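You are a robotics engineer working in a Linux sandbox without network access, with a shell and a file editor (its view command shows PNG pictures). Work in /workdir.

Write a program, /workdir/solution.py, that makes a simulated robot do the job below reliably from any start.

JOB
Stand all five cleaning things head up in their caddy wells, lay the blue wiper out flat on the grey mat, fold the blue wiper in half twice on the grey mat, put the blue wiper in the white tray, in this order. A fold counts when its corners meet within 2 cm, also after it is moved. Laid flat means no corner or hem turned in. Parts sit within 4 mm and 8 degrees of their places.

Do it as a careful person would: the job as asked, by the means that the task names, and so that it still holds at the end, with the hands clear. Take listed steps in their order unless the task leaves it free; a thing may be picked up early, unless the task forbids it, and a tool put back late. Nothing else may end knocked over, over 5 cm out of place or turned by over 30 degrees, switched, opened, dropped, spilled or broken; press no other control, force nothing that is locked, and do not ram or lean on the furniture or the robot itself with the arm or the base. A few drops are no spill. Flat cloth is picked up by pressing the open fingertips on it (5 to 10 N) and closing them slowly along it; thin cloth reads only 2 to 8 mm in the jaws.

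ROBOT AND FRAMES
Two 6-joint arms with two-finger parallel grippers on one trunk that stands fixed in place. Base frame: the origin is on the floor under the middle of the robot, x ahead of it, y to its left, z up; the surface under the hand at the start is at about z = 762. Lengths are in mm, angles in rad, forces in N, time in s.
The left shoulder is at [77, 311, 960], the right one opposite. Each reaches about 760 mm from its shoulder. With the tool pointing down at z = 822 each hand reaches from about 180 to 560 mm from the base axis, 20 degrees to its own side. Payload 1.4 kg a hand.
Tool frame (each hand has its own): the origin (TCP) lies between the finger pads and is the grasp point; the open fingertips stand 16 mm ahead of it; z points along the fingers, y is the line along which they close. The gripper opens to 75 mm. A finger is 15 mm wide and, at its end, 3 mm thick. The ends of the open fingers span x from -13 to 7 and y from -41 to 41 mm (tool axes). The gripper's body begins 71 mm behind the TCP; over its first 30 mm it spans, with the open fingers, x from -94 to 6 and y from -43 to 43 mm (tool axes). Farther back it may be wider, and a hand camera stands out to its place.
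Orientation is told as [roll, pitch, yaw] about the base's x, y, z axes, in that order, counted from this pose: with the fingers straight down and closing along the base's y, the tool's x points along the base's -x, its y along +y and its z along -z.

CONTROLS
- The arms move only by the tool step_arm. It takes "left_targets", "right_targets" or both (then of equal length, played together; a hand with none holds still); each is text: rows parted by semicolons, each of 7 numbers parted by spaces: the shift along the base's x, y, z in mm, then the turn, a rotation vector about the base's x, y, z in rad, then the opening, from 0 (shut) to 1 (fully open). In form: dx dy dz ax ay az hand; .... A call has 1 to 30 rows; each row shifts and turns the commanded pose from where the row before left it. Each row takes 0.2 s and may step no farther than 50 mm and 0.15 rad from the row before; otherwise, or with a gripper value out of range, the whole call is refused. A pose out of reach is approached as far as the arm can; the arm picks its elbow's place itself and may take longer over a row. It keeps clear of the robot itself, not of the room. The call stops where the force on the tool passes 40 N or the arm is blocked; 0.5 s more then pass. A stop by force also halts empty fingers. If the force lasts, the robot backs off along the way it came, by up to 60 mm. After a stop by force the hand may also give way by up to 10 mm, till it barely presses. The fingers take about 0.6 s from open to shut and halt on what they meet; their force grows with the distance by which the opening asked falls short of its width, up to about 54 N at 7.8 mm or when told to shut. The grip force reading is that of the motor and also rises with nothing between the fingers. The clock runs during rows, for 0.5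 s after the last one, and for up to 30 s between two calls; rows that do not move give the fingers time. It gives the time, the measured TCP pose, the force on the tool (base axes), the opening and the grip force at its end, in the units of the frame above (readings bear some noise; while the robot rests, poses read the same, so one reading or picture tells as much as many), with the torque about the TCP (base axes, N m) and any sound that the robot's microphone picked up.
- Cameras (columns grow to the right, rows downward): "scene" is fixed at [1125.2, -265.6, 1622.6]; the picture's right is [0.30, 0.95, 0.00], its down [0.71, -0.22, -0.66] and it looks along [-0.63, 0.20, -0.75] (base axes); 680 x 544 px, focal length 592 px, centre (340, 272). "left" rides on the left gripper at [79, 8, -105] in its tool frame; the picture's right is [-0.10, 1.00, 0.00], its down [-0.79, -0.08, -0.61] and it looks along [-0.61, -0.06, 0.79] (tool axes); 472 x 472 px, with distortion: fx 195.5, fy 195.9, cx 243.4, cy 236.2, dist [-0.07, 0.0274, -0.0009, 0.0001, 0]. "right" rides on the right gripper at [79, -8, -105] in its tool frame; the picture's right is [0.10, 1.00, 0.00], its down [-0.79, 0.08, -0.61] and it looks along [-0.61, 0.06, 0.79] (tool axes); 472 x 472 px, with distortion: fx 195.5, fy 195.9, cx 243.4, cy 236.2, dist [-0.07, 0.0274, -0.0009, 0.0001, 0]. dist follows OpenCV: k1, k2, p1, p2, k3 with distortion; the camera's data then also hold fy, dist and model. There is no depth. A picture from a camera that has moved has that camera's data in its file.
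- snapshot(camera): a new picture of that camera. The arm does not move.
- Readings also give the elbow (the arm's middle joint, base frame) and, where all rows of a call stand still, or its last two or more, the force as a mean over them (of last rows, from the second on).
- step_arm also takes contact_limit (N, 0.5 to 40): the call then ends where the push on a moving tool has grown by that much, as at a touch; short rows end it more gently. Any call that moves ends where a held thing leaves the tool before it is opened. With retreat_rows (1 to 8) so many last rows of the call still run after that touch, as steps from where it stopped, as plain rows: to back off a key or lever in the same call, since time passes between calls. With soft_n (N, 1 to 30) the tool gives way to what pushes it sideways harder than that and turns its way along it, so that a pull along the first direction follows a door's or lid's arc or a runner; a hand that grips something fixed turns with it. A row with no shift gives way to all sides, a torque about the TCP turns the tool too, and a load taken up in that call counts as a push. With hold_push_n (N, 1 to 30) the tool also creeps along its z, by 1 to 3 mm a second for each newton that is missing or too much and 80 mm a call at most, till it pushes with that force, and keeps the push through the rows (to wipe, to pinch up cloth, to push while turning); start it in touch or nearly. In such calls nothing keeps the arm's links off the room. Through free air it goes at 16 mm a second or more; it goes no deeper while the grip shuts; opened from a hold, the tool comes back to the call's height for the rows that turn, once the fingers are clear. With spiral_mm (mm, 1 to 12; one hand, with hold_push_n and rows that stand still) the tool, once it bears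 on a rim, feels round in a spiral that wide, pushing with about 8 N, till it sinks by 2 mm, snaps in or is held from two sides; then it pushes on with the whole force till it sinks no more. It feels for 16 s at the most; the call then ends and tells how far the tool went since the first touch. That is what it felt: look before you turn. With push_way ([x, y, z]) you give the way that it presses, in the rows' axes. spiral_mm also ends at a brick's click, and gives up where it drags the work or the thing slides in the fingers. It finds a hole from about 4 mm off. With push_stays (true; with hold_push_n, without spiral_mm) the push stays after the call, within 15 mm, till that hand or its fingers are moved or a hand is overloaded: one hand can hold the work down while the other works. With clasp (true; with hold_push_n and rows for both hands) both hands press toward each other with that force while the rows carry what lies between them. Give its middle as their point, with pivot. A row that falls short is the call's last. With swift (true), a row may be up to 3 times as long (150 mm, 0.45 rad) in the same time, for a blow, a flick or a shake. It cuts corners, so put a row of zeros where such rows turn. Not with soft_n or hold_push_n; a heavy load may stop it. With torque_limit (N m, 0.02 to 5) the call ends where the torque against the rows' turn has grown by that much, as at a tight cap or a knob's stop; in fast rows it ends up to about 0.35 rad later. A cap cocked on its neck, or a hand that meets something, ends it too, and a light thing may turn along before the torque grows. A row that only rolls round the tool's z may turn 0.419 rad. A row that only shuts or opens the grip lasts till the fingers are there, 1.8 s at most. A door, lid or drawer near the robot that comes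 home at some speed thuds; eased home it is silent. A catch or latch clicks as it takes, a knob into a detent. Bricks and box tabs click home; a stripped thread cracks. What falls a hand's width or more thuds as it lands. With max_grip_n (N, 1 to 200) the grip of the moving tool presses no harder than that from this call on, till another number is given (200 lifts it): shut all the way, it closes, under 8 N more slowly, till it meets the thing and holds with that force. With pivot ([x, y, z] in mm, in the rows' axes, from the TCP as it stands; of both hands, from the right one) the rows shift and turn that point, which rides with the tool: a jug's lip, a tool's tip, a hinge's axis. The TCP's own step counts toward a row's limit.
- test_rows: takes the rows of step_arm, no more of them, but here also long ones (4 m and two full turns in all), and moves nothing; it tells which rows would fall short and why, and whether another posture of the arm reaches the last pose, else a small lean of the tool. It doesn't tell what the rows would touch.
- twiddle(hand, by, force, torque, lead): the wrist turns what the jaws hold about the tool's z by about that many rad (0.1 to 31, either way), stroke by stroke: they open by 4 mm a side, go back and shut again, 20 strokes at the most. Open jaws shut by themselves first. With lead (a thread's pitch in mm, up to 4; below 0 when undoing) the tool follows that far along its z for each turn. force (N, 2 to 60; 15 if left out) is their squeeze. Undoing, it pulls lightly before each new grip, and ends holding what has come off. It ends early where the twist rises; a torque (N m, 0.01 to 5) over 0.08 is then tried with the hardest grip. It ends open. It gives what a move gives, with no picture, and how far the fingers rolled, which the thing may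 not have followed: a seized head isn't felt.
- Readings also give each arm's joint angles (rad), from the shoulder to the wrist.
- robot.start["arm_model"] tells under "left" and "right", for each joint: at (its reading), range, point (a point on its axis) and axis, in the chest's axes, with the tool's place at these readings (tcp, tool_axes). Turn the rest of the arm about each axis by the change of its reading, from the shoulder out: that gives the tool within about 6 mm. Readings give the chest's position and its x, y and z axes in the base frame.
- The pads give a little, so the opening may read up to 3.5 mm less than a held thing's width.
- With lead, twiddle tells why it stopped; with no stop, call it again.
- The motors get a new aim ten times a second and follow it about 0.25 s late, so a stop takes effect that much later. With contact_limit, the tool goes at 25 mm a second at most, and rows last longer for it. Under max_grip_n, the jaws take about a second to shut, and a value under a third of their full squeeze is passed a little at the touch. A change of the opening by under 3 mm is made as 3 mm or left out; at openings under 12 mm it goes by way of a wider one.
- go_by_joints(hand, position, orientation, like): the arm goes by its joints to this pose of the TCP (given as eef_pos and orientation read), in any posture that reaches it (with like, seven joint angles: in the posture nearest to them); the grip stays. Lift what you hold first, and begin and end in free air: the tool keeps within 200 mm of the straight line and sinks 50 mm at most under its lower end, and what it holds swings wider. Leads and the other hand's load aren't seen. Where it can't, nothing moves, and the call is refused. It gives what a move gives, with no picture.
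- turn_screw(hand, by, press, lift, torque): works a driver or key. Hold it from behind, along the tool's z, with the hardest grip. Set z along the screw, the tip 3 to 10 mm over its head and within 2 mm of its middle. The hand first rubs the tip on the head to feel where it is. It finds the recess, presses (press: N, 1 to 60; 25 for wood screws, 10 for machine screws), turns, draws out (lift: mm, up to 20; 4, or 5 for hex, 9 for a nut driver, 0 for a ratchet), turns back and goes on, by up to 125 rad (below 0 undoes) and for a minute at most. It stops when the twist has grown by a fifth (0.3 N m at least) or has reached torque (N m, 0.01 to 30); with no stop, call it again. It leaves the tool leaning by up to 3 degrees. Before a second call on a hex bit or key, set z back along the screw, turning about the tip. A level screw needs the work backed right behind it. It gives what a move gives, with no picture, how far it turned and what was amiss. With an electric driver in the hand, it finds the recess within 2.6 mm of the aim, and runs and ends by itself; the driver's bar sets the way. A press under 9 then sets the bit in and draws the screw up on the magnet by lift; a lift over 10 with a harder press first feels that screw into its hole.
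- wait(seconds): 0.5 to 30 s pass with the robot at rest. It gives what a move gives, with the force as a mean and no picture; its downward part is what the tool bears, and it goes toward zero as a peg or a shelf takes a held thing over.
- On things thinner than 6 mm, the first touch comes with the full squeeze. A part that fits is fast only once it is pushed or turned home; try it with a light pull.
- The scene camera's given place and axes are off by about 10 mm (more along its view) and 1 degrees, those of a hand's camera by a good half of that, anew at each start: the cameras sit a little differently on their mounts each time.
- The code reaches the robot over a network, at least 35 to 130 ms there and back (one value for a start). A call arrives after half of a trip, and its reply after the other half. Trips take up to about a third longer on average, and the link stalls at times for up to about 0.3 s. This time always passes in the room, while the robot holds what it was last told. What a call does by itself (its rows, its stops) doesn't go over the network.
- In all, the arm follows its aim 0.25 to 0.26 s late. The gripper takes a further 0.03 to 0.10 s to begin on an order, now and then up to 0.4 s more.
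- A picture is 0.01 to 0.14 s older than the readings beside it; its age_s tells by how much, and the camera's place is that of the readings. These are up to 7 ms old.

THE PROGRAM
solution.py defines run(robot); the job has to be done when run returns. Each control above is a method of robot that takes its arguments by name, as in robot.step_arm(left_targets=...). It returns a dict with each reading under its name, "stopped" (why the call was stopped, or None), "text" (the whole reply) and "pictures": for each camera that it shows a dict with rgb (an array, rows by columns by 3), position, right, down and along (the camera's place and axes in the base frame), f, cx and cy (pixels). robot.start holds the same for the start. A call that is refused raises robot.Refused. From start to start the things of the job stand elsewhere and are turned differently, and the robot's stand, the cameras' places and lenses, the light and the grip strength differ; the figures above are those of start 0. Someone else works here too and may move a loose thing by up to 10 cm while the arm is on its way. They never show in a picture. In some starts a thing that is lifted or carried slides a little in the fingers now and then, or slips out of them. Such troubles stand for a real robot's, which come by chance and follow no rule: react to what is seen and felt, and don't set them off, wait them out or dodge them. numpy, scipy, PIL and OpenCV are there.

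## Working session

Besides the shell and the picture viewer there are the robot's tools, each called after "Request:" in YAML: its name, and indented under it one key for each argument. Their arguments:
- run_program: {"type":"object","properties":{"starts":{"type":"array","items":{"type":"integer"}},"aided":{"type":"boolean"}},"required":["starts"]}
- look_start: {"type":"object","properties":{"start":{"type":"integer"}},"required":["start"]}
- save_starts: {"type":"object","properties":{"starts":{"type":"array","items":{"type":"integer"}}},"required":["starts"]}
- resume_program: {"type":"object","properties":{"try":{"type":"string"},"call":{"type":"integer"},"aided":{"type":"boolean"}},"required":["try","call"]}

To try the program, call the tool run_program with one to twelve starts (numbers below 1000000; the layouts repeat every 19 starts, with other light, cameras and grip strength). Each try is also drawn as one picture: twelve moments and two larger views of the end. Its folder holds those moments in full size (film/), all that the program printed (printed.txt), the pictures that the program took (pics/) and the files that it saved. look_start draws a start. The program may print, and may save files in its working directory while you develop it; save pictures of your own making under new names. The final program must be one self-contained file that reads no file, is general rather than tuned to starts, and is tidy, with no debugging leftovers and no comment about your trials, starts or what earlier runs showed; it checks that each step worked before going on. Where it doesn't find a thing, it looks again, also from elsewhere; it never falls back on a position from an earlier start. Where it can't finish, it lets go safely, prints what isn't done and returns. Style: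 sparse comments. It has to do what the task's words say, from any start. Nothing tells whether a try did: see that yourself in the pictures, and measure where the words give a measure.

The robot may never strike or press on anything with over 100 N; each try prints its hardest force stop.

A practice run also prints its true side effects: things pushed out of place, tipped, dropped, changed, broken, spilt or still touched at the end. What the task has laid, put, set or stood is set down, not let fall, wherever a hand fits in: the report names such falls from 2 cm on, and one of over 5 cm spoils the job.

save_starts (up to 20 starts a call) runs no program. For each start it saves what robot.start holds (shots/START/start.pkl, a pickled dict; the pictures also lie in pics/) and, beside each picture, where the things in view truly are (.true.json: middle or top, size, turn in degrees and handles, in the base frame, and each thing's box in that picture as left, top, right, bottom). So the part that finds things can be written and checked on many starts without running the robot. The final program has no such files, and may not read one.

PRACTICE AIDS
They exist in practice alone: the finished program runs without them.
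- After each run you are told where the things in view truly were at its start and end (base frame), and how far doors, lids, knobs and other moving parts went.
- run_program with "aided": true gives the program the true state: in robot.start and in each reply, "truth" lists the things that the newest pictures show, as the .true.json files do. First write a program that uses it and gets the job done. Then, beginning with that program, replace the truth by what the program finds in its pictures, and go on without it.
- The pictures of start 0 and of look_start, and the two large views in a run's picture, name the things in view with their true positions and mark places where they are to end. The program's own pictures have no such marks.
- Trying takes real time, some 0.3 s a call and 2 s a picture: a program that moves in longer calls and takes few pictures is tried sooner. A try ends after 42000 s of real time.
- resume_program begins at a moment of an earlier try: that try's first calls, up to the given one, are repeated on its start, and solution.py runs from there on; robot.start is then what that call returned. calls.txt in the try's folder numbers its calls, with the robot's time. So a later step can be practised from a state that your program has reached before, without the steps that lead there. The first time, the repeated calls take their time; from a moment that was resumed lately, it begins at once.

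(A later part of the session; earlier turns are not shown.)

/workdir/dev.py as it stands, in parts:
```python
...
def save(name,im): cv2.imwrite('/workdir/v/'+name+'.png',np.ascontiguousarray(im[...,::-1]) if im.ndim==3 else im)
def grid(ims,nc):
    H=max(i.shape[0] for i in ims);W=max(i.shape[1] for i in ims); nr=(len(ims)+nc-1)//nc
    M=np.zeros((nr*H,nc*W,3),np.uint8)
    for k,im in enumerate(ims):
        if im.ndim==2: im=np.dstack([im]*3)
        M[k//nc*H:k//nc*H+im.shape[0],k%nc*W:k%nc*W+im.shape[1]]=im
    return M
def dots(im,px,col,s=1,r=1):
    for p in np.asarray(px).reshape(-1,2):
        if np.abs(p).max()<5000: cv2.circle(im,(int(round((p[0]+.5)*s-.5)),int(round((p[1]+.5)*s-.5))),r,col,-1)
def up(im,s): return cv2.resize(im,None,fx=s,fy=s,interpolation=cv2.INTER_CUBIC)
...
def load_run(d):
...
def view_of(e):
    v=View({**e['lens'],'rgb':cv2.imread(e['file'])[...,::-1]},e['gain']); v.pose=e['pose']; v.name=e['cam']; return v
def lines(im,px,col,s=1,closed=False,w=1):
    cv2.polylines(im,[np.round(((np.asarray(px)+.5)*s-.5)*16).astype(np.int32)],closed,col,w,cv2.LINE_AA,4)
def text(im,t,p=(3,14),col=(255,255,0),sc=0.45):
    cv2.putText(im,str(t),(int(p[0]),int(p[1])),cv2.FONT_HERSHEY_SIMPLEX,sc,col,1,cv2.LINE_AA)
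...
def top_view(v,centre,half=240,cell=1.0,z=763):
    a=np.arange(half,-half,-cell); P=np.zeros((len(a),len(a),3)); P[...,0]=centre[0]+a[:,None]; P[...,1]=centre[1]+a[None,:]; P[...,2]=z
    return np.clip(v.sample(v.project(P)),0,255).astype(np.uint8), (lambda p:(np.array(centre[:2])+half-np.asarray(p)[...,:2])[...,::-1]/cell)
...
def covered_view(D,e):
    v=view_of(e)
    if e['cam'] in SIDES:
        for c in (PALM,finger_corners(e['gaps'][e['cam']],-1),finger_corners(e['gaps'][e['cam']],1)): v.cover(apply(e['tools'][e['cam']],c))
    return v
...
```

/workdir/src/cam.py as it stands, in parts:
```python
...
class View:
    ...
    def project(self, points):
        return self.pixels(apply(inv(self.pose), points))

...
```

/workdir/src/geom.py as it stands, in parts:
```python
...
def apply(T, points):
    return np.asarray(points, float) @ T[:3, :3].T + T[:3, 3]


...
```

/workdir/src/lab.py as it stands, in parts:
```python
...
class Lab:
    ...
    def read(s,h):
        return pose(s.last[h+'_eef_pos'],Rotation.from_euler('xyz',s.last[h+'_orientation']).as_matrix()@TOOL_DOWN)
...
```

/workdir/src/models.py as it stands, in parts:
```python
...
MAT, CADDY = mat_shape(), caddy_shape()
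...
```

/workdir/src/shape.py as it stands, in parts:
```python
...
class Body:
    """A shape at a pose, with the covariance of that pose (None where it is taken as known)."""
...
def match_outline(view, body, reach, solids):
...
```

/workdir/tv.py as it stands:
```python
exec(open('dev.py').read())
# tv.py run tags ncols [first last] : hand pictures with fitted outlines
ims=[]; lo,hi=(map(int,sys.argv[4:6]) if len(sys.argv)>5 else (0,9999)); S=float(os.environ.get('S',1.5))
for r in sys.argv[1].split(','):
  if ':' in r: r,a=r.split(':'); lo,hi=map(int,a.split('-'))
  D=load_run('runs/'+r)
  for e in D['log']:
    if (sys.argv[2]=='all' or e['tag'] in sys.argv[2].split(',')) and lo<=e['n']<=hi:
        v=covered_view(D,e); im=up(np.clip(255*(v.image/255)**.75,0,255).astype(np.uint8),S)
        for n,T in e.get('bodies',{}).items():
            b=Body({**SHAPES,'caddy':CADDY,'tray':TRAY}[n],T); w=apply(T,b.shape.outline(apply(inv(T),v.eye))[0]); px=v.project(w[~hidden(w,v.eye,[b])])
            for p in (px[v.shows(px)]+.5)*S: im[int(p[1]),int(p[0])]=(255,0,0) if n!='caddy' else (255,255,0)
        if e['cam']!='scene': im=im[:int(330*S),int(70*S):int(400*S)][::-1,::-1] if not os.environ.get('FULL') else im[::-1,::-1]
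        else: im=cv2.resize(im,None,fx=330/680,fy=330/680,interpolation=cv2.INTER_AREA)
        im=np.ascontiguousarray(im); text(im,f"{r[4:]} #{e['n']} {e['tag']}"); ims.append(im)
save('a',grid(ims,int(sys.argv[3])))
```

```bash
cd /workdir; python3 lt.py 097
```

```text
19(L0): |62 tub |83 dis |104 pen at[0,1,5] |127 bot |149 bru b1.0 c4.3 t326 LEFT [] seats ok
20(L1): |62 dis |83 tub |106 pen b1.2 c5.4 (#110 confirm pen s0.32 f46 u0.58[-47,-50,-2]) #115 !the fingers missed the flux pen |129 bot |150 pen |171 bru t346 LEFT [] seats ok
23(L4): |62 bru |83 bot |104 pen b-0.8 c6.4 |125 tub |146 dis rim[2,2,4] t294 LEFT [] seats ok
24(L5): (#62 locate pen s0.67 f159 u0.89[-4,0,7]) |62 dis (#64 confirm dis s0.45 f68 u0.64[2,-2,7]) (#66 confirm dis s0.45 f137 u0.65[2,-2,7]) cad[-8,4,9] rim[1,0,3] |85 tub (#87 confirm tub s0.63 f83 u0.83[-1,2,6]) (#89 confirm tub s0.62 f162 u0.85[-2,0,9]) cad[-5,-6,-1] x x |124 bot x rim[2,0,-9] x x |173 pen (#175 confirm pen s0.97 f66 u0.90[-5,-2,7]) at[-1,2,5] rim[4,1,-8] x rim[3,0,-9] x |217 bru t453 LEFT [] seats ok
27(L8): |62 bot |83 bru |104 pen>None at[-1,1,3] |133 pen at[1,-1,6] |154 tub |175 dis t341 LEFT [] seats ok
28(L9): |62 bot rim[1,-1,3] |83 bru |106 pen #115 !the fingers missed the flux pen |129 pen #138 !the fingers missed the flux pen |152 tub |173 dis rim[3,0,4] |194 pen b1.1 c4.6 t384 LEFT [] seats ok
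30(L11): |62 bot |83 bru x x |122 pen>None b1.5 c5.0 |151 pen at[2,0,3] |174 dis W3 home4 |196 tub t372 LEFT [] seats ok
31(L12): |62 bot rim[1,0,3] |83 bru>swab b1.3 c5.5 |112 bru x x W5 home4 |154 pen |175 dis |196 tub t423 LEFT [] seats ok
33(L14): |62 dis |83 tub rim[4,0,3] |104 pen |125 bru b1.0 c4.8 |146 bot t321 LEFT [] seats ok
35(L16): |62 bot slid[-1,-2,2] rim[1,0,3] |83 bru slid[2,-1,15] cad[0,6,1] cad[-5,6,6] slid[-5,0,3] x #109 !a move lies beyond the left arm's reach l reach 0.07 1/2 j2 beam 376 room -25 caddy apart 488 slid[5,1,-8] cad[1,-6,-6] |133 pen #142 !the fingers missed the flux pen |156 tub |177 dis rim[1,0,4] |198 pen #207 !the fingers missed the flux pen |221 bru (#225 confirm bru s0.58 f108 u0.94[-6,-2,-5]) at[0,-1,4] slid[-1,-2,9] x x x x x x x x |335 pen b1.2 c4.7 #344 !the fingers missed the flux pen |358 pen b1.2 c5.2 x t777 LEFT [] seats ok
36(L17): |62 bot |83 pen |104 tub |127 dis |148 bru x t340 LEFT [] seats ok
37(L18): |59 bot (#61 confirm bot s0.68 f84 u0.82[-2,6,0]) (#63 confirm bot s0.56 f137 u0.83[-2,8,-1]) |82 bru>swab b1.2 c6.1 (#113 locate bru s0.29 f34 u0.73[3,2,-1]) |113 bru b1.1 c5.1 (#115 confirm bru s0.38 f37 u0.82[-10,5,13]) (#117 confirm bru s0.31 f67 u0.77[4,-8,5]) at[-2,-1,42] #122 stop: the force on the tool passed its limit at 40 N (the reading #122 !the fingers missed the board brush (#133 locate bru s0.21 f30 u0.21[-10,-11,11] LOST) (#142 locate bru s0.09 f21 u0.26[30,-22,27] LOST) |142 tub slid[-2,-1,1] rim[7,-2,9] x x slid[3,0,-8] rim[-6,-6,-1] x rim[4,-11,12] x slid[9,0,-15] rim[4,-3,9] x slid[5,0,-22] cad[11,-18,2] rim[3,1,29] x slid[-4,0,7] #214 !the caddy isn't where it was seen #217 !ORT l reach 0.59 0/1 j3 beam 247 room 16 alcohol dispenser apart 502 #218 stop: the force on the tool passed its limit at 63 N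 (the reading #218 !the left arm was stopped on its way l reach 0.21 10/11 j3 beam 107 room 25 alcohol dispenser apart 389 [('dis', '-78', '29', '0', '0'), ('tub', '5', '-13', '53', '5'), ('pen', '-314', '117', '-43', '90'), ('bru', '-46', '14', '-4', '41')]
```

```bash
cd /workdir; f(){ awk -v a=$2 -v b=$3 '{n=substr($2,2)+0} n>=a&&n<=b' runs/$1/dbg.txt | sed 's/  */ /g' | cut -c1-130; }; f 097_start28 106 115; f 097_start35 133 142;  f 097_start35 83 109; f 097_start20 106 129 | grep -v "locate [dtb]"; f 097_start24 28 62 | grep -v locate
```

```text
[197 #106] MOVE flux pen True cost 1.0 lean 1.1 h56 flux pen
[205 #108] confirm pen s0.93 f61 u0.90 [-0.1 0.5 -0. ] tilt 90/90
[207 #110] confirm pen s0.95 f156 u0.95 [-0.2 0.3 0.1] tilt 90/90
[212 #114] at [-0.6 -0.6 -0.6] [-0.3 0.3 0.2]
[213 #115] gap 5.5 32.0
[213 #115] TROUBLE the fingers missed the flux pen l reach 0.39 0/2 j5 beam 90 room 3 flux pen apart 505
[235 #133] caddy cad s0.91 f408 u1.00 [-0. -0.3 -0.8] tilt 0/0 [ 1.1 -6.4 -6. ]
[235 #133] locate dis s0.61 f166 u0.80 [1.1 0.8 1.5] tilt 1/0 
[235 #133] locate tub s0.78 f222 u0.95 [1.4 0.8 0.6] tilt 0/0 
[235 #133] locate pen s0.77 f115 u0.91 [ 0.5 -0.7 0.8] tilt 90/90 
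[235 #133] locate bru s0.76 f125 u0.96 [-1.4 -0.9 -1.7] tilt 90/90 
[235 #133] locate bot s0.55 f55 u0.66 [-0.3 0.4 0.2] tilt 0/0 
[235 #133] MOVE flux pen True cost 1.1 lean 1.1 h56 flux pen
[242 #135] confirm pen s0.90 f60 u0.90 [ 0.3 -3. -1.3] tilt 91/90
[244 #137] confirm pen s0.89 f145 u0.95 [-0.5 -3.3 -4.9] tilt 91/90
[249 #141] at [0. 0. 1.8] [-0.7 -0.9 2.2]
[250 #142] gap 6.899999999999999 31.1
[250 #142] TROUBLE the fingers missed the flux pen l reach 0.56 1/2 j3 beam 134 room -4 rest apart 393
[148 #83] MOVE board brush True cost 3.0 lean 1.3 h66 board brush
[153 #85] confirm bru s0.56 f43 u0.81 [ 0.2 -3.3 -0.8] tilt 90/90
[155 #87] confirm bru s0.56 f101 u0.85 [-0.5 -4.5 -3.2] tilt 90/90
[159 #91] at [ 0.2 -0.4 1.7] [-1.9 1.2 3.4]
[161 #92] gap -0.6999999999999993 35.9
[169 #95] sight1 bru s0.59 f51 u0.00 [ 2.5 7.7 -4.5] tilt 8/1 [ 2.2 -1.3 15. ]
[169 #95] caddy cad s0.98 f238 u1.00 [1. 4.6 2.1] tilt 0/0 [-0.2 6.2 0.6]
[170 #97] sight0 bru s0.37 f32 u0.00 [-2.8 13.5 2.5] tilt 0/8 [-0.2 -0.2 0.5]
[170 #97] caddy cad s0.97 f254 u1.00 [-3.8 10.5 8.7] tilt 1/0 [-4.7 5.9 6.5]
[171 #99] sight1 bru s0.53 f44 u0.00 [ 0.8 12.9 5. ] tilt 2/8 [-5.4 0. 2.7]
[171 #99] caddy cad s0.98 f276 u1.00 [-1.5 8.4 7.1] tilt 1/0 [ 2.2 -2.1 -1.6]
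[172 #101] sight0 bru s0.52 f44 u0.00 [ 1.3 11.1 2.1] tilt 2/9 [ 0. -0.2 0.2]
[172 #101] caddy cad s0.98 f277 u1.00 [-1.3 6.2 5.2] tilt 1/0 [ 0.2 -2.2 -1.9]
[190 #107] rim [ 1.4 0.4 -0.2] way [1. 0.1 0. ] -0.4 ease 7.6 angle 0.24
[203 #109] in [-1. -0.2 3. ] [ 2.3 -1.8 3.7]
[203 #109] home [-1. -0.2 33. ] [ 2.3 -1.8 3.7]
[203 #109] TROUBLE a move lies beyond the left arm's reach l reach 0.07 1/2 j2 beam 376 room -25 caddy apart 488
[186 #106] MOVE flux pen True cost 5.4 lean 1.2 h56 flux pen
[192 #108] confirm pen s0.84 f46 u0.68 [-1.4 1.5 -1.4] tilt 90/90
[194 #110] confirm pen s0.32 f46 u0.58 [-46.7 -50.3 -2.4] tilt 90/90
[199 #114] at [-0.4 -0.2 2.8] [-1.3 -2.2 6. ]
[200 #115] gap -15.0 38.5
[200 #115] TROUBLE the fingers missed the flux pen l reach 0.55 0/2 j2 beam 4 room -7 flux pen apart 398
[207 #122] register left reach 8 found 28 share 0.61 [-0.1 -0.5 -0.1 -0.2 0. -0.1]
[210 #124] register left reach 7 found 90 share 0.94 [-0.3 -0.8 0. -0.1 0.1 -0.1]
[213 #126] register left reach 7 found 95 share 0.94 [ 0.2 -0.2 -0.1 -0. -0. 0.1]
[215 #129] caddy cad s0.88 f437 u1.00 [ 0.3 3.4 -1.3] tilt 1/1 [ 1.9 5.5 -2.4]
[215 #129] locate pen s0.85 f159 u0.94 [-0.7 1.2 -2.6] tilt 90/90 
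[215 #129] MOVE gel bottle True cost 0.2 lean 0.2 h37 gel bottle
[45 #31] register left reach 40 found 147 share 0.74 [-11.9 -54.9 15.3 2.1 -3.6 0.6]
[50 #34] register left reach 25 found 102 share 0.57 [ -5.8 -10.5 0.2 1.9 -0.6 0.4]
[54 #37] register left reach 14 found 92 share 0.69 [ 2.9 9.5 0.8 -0.5 0.3 0.2]
[60 #40] register left reach 10 found 93 share 0.65 [ 2.9 -0.9 1.6 0.2 -0.2 0.1]
[65 #43] register left reach 8 found 91 share 0.54 [ 0.8 0.4 -1.1 0.3 -0.1 0. ]
[68 #46] register left reach 8 found 93 share 0.65 [-0.1 0.9 -0.4 -0.5 0.2 -0.1]
[73 #49] register left reach 8 found 78 share 0.83 [ 0.7 1.5 -1.6 -0. 0.2 -0.2]
[77 #52] register left reach 7 found 95 share 0.76 [-0.6 0.8 -1.1 -0.1 0.1 0.1]
[77 #52] left 8 8 [-0.1 -0.3 -0.8 -5. 0. -0.6] [-24.7 -4.8 2.8] [-0. -0.4 0.4] [-5.4 3.6 -4.5] [ 0.8 0.5 -0.3]
[84 #55] register left reach 10 found 52 share 0.86 [ 2.1 2.8 0.2 -0.5 -0.7 0.3]
[87 #57] register left reach 8 found 127 share 0.81 [ 0.6 1.1 0.5 -0. -0.4 0. ]
[90 #59] register left reach 7 found 118 share 1.00 [ 0.1 1.2 0.5 0.1 -0.1 0. ]
[93 #61] register left reach 7 found 66 share 0.76 [ 0.1 0.1 -0.1 -0.1 -0. 0. ]
[93 #62] caddy cad s0.95 f422 u1.00 [1.1 1.2 0.9] tilt 1/0 None
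[93 #62] MOVE alcohol dispenser True cost 0.8 lean 0.8 h44 alcohol dispenser
```

```bash
cd /workdir && S=1.1 python3 tv.py 097_start28:108-116,097_start20:108-110,097_start37:104-123,097_start35:94-98 hover,sight,trouble 5
```

```text
(no output)
```

View /workdir/v/a.png

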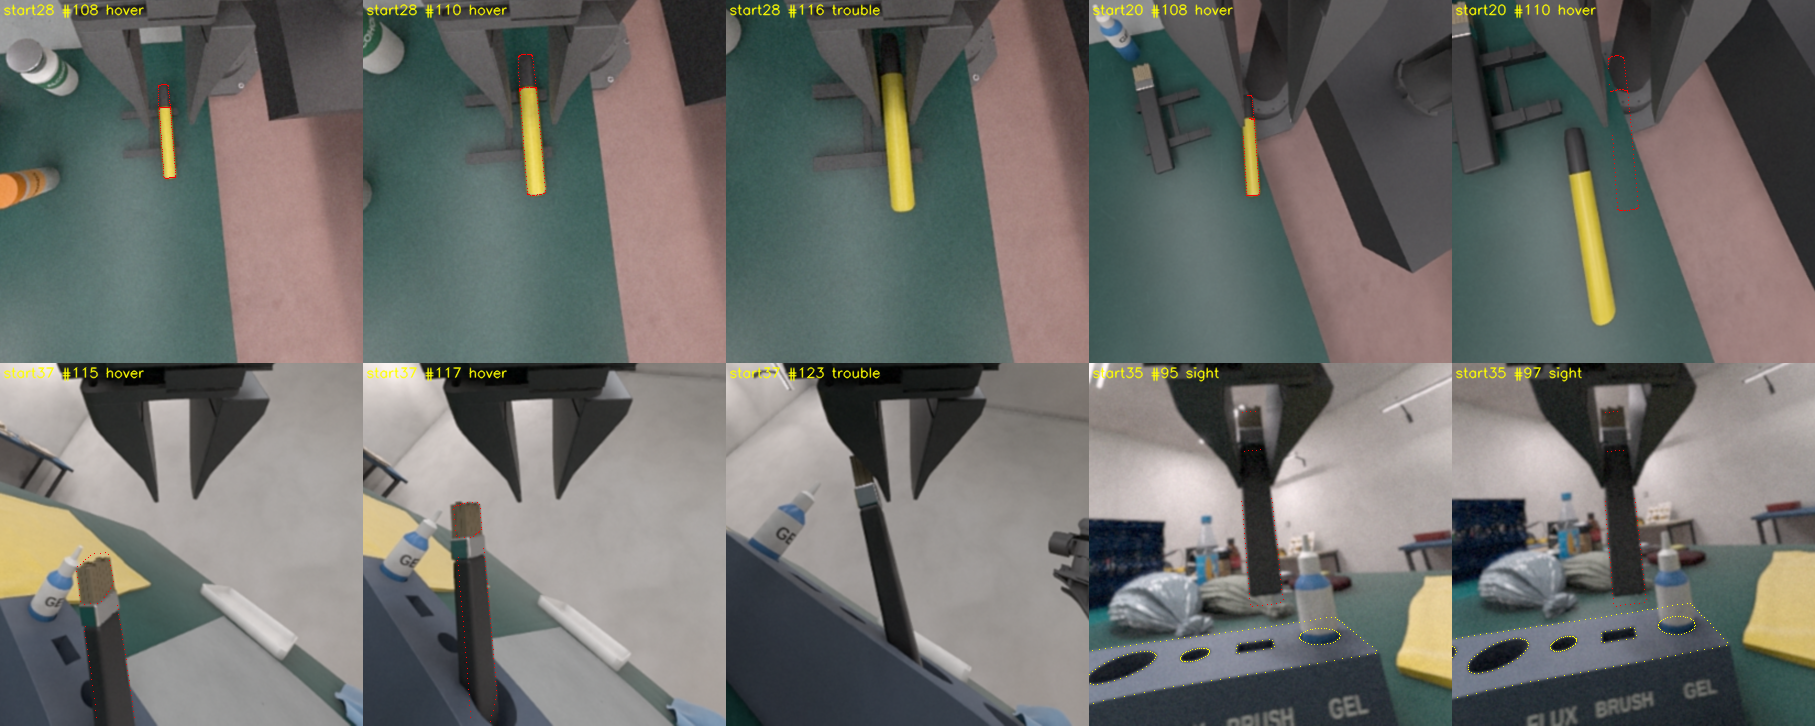

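```bash
cd /workdir && python3 - <<'E'
exec(open('dev.py').read())
ims=[]
for r,n in (('28',87),('28',110),('35',137),('33',108),('20',110),('36',87)):
    D=load_run('runs/097_start'+r); e=next(e for e in D['log'] if e['n']==n); v=view_of(e)
    c=apply(D['mat'],(-140,325,0)); im,f=top_view(v,c,75,0.4,770); im=np.ascontiguousarray(np.clip(255*(im/255)**.6,0,255).astype(np.uint8))
    R=pickle.load(open(glob.glob(f'runs/097_start{r}/cp_*found.pkl')[0],'rb'))['solids']['rest']
    for y in (-25.5,25.5): lines(im,f(apply(R,[(x,y+d,0) for x,d in((-38,-5),(38,-5),(38,5),(-38,5))])),(255,0,0),closed=True)
    dots(im,f(c),(255,255,0),1,2); text(im,r); ims.append(im)
D=load_run('runs/093_start25'); v=view_of(next(e for e in D['log'] if e['n']==71)); ims.append(np.clip(255*(up(np.clip(v.image[:170,200:430],0,255).astype(np.uint8),2)/255)**.5,0,255).astype(np.uint8)[::-1,::-1][:,40:415])
D=load_run('runs/097_start28'); v=view_of(next(e for e in D['log'] if e['n']==116)); ims.append(np.clip(255*(up(np.clip(v.image[165:290,195:320],0,255).astype(np.uint8),3)/255)**.5,0,255).astype(np.uint8)[::-1,::-1])
save('a',grid(ims,4))
E
sed -n '1,/^class Body/p' src/shape.py; grep -n "COLOURS" -A22 src/cam.py | head -50
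```

```text
class Shape:
    """A stack of round or oblong sections along z: (foot, top, half size at foot, at top, colour)."""

    def __init__(self, sections, step=3.0, beside=None, hollow=None):
        self.sections, self.step, self.beside, self.hollow = sections, step, beside, hollow
        self.round = np.isscalar(sections[0][2])
        self.length = max(section[1] for section in sections)
        self.radius = max(norm(np.atleast_1d(half)) for section in sections for half in section[2:4])
        self.edges = []
        for foot, top, low, high, colour in sections:
            if colour:
                self.add_solid(self.ring(low, foot), self.ring(high, top), colour)

    def ring(self, half, z):
        if self.round:
            angles = np.arange(40) * np.pi / 20
            return np.c_[half * np.cos(angles), half * np.sin(angles), np.full(40, z)]
        return np.c_[np.array([[1, -1], [1, 1], [-1, 1], [-1, -1]]) * half, np.full(4, z)]

    def add_edge(self, a, b, faces, colour):
        count = max(1, round(norm(b - a) / self.step))
        for f in (np.arange(count) + 0.5) / count:
            self.edges.append((a + f * (b - a), unit(b - a), *faces, min(1.0, norm(b - a) / self.step), colour))
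        self.table = None

    def add_solid(self, low, high, colour):
        sides = unit(np.cross(np.roll(low, -1, 0) - low, high - low))
        for k, side in enumerate(sides):
            after = (k + 1) % len(low)
            self.add_edge(low[k], low[after], (side, -Z, side - Z), colour)
            self.add_edge(high[k], high[after], (side, Z, side + Z), colour)
            self.add_edge(low[k], high[k], (side, sides[k - 1], side + sides[k - 1]), colour)

    def add_rim(self, ring, colour, hole=False):
        """The border of a level face: an edge from whichever side above it is seen."""
        for a, b in zip(ring, np.roll(ring, -1, 0)):
            self.add_edge(a, b, (Z, -Z, np.cross(b - a, -Z if hole else Z)), colour)

    def gap(self, local):
        """Distance of points from the surface, below zero inside."""
        gaps = []
        for foot, top, low, high, _ in self.sections:
            f = np.clip((local[..., 2] - foot) / (top - foot), 0, 1)
            if self.round:
                across = [np.hypot(local[..., 0], local[..., 1]) - (low + f * (high - low))]
            else:
                across = [np.abs(local[..., k]) - (low[k] + f * (high[k] - low[k])) for k in (0, 1)]
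            parts = np.array(across + [np.maximum(foot - local[..., 2], local[..., 2] - top)])
            gaps.append(np.sqrt((np.maximum(parts, 0) ** 2).sum(0)) + np.minimum(parts.max(0), 0))
        return np.maximum(np.min(gaps, 0), -self.hollow.gap(local) if self.hollow else -np.inf)

    def outline(self, eye):
        """Points of the outline seen from eye, with tangent, outward direction, weight and colour."""
        if self.table is None:
            self.table = [np.array(column) for column in zip(*self.edges)]
        point, tangent, first, second, out, weight, colour = self.table
        toward = unit(eye - point)
        keep = ((first * toward).sum(1) > 0) != ((second * toward).sum(1) > 0)
        return point[keep], tangent[keep], unit(out[keep]), weight[keep], colour[keep]


class Body:
2:COLOURS = {
3-    "mat": ((-0.08, 0.10), (-0.07, 0.07), (80, 215)),
4-    "table": ((-1.6, -0.13), (-0.25, 0.03), (12, 170)),
5-    "wiper": ((-0.85, -0.15), (0.14, 0.50), (28, 255)),
6-    "slate": ((-0.22, 0.00), (0.10, 0.32), (50, 215)),
7-    "white": ((-0.13, 0.12), (-0.10, 0.08), (70, 260)),
8-    "tray": ((-0.06, 0.12), (-0.09, 0.06), (95, 260)),
9-    "frosted": ((-0.15, 0.15), (-0.10, 0.08), (45, 220)),
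10-    "black": ((-0.10, 0.25), (-0.08, 0.22), (5, 95)),
11-    "green": ((-1.8, -0.35), (-0.9, -0.33), (25, 170)),
12-    "orange": ((0.25, 1.3), (-1.9, -0.35), (55, 260)),
13-    "yellow": ((-0.03, 0.20), (-2.2, -0.50), (70, 260)),
14-    "blue": ((-2.6, -0.45), (0.28, 1.0), (35, 260)),
15-    "bristle": ((0.08, 0.28), (-0.50, -0.16), (50, 235)),
16-}
17-
18-
19-def likeness(rgb, colour):
20-    red, green, blue = (rgb[..., k] + 6.0 for k in range(3))
21-    value = np.maximum(np.maximum(red, green), blue) - 6.0
22-    soft = 0.035 + 1.2 / green
23:    (r0, r1), (b0, b1), (v0, v1) = COLOURS[colour]
24-    r, b = np.log(red / green), np.log(blue / green)
25-    out = (np.maximum(np.maximum(r0 - r, r - r1), 0) ** 2 + np.maximum(np.maximum(b0 - b, b - b1), 0) ** 2) / soft ** 2
26-    out += (np.maximum(v0 - value, 0) / (0.15 * v0)) ** 2 + (np.maximum(value - v1, 0) / (0.1 * v1)) ** 2
27-    return np.exp(-0.5 * out)
28-
29-
30-class View:
31-    """A colour-balanced picture with its lens and the camera's pose."""
32-
33-    def __init__(self, picture, gain=(1.06, 1.0, 1.0)):
34-        self.raw = np.asarray(picture["rgb"])
35-        self.height, self.width = self.raw.shape[:2]
36-        axes = np.array([picture[k] for k in ("right", "down", "along")], float).T
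37-        self.told = pose(picture["position"], Rotation.from_matrix(axes).as_matrix())
38-        self.pose, self.spread = self.told, None
39-        self.focal = vec(picture["f"], picture.get("fy", picture["f"]))
40-        self.centre = vec(picture["cx"], picture["cy"]) - 0.5
41-        self.dist = np.array(picture.get("dist", [0] * 5), float)
42-        self.image = cv2.GaussianBlur(self.raw.astype(np.float32), (0, 0), 0.6) * np.float32(gain)
43-        self.covered = np.zeros((self.height, self.width), np.float32)
44-        self.maps = {}
45-
```

View /workdir/v/a.png

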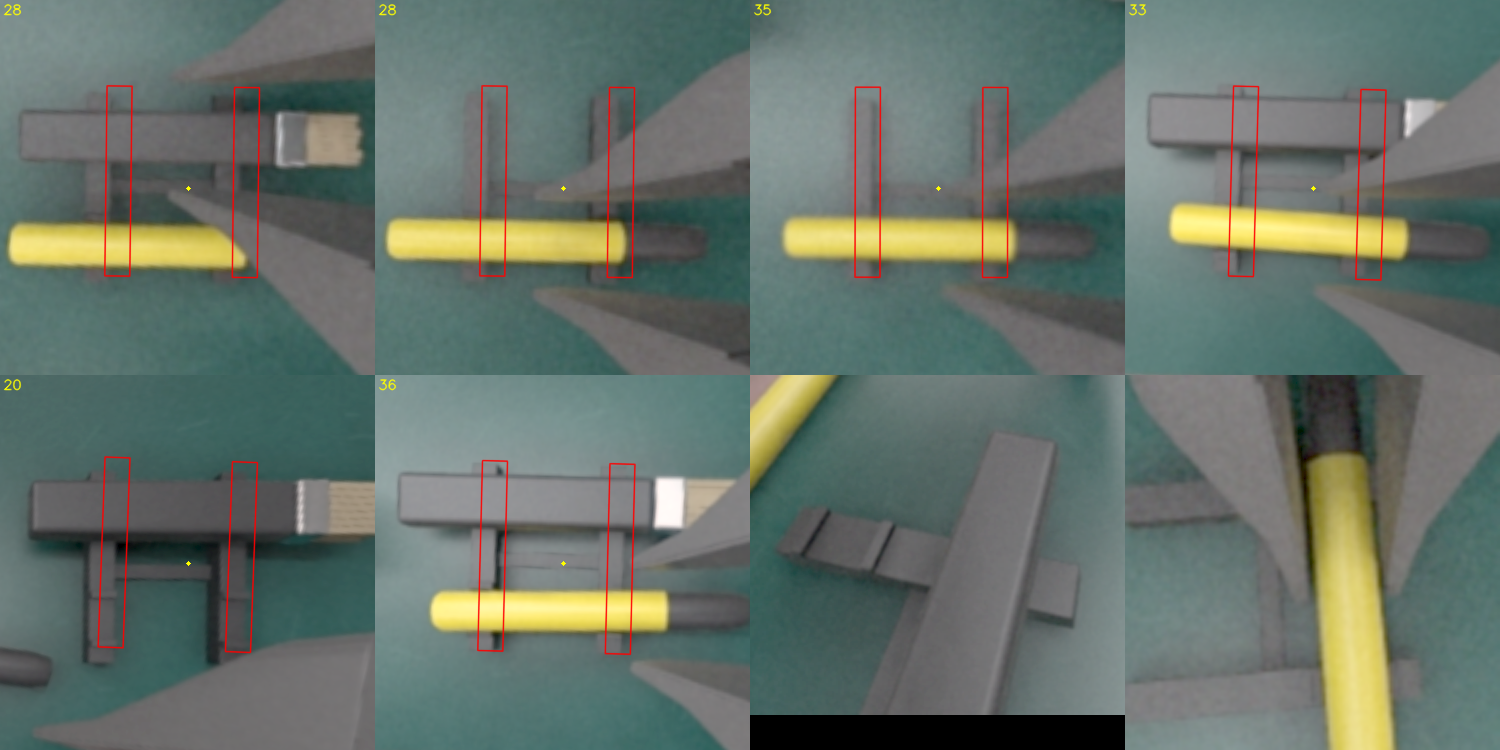

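```bash
cd /workdir && grep -m5 "locate" runs/097_start24/dbg.txt | sed 's/  */ /g'; tail -8 runs/097_start24/dbg.txt | head -6| sed 's/  */ /g'; grep -m1 " right 8" runs/097_start24/dbg.txt; python3 - <<'E'
exec(open('dev.py').read())
D=load_run('runs/097_start24'); ims=[]
for e in D['log']:
    if e['n'] in (34,43,46,57):
        v=covered_view(D,e); b=Body(MAT,D['mat']); im=up(np.clip(v.image,0,255).astype(np.uint8),1); 
        pt,found,normal,w,tot=match_outline(v,b,5,[]); px=v.project(apply(b.pose,pt))
        for p,f in zip(px,found): lines(im,[p,p+(f-p)*10],(255,0,0))
        ims.append(im[::-1,::-1])
print({k:v for k,v in e['lens'].items() if k in('f','fy','cx','cy','dist')}, {k:v for k,v in D['log'][20]['lens'].items() if k in('f','fy','cx','cy','dist','model')})
save('a',grid(ims,4))
E
```

```text
[93 #62] locate dis s0.53 f127 u0.70 [ 0.9 -1.2 1.3] tilt 1/0 
[93 #62] locate tub s0.50 f78 u0.79 [1. 0.9 0.9] tilt 0/0 
[93 #62] locate pen s0.67 f159 u0.89 [-4.5 -0.2 7.2] tilt 91/90 
[93 #62] locate bru s0.61 f98 u0.89 [-0.2 -2.2 -0.7] tilt 90/90 
[93 #62] locate bot s0.66 f149 u0.78 [-0.4 0.2 1.5] tilt 0/0 
[453 #249] caddy cad s0.84 f240 u1.00 [-0.7 0.8 0.7] tilt 1/0 [ 1.4 -3.7 -4.3]
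[453 #249] locate dis s0.53 f75 u0.74 [0.9 0.4 1.1] tilt 1/0 
[453 #249] locate tub s0.79 f84 u0.72 [1.3 1.6 0.7] tilt 1/0 
[453 #249] locate pen s0.62 f70 u0.74 [0.6 2. 1.7] tilt 1/0 
[453 #249] locate bru s0.65 f62 u0.84 [1.9 2.4 3.2] tilt 1/0 
[453 #249] locate bot s0.61 f45 u0.74 [0.4 3.6 1.5] tilt 1/0 
[37 #27] right 8 7 [-0.2  0.2 -1.2  1.4  0.9 -2.7] [-6.2 12.5 -0.3] [-0.1 -0.2 -1.1] [3.  5.2 1. ] [-0.7 -0.2 -0.2]
{'f': 529.5, 'cx': 340.0, 'cy': 272.0} {'f': 195.5, 'cx': 243.4, 'cy': 236.2, 'fy': 195.9, 'dist': array([-0.07,  0.03, -0.  ,  0.  ,  0.  ]), 'model': 'radial'}
```

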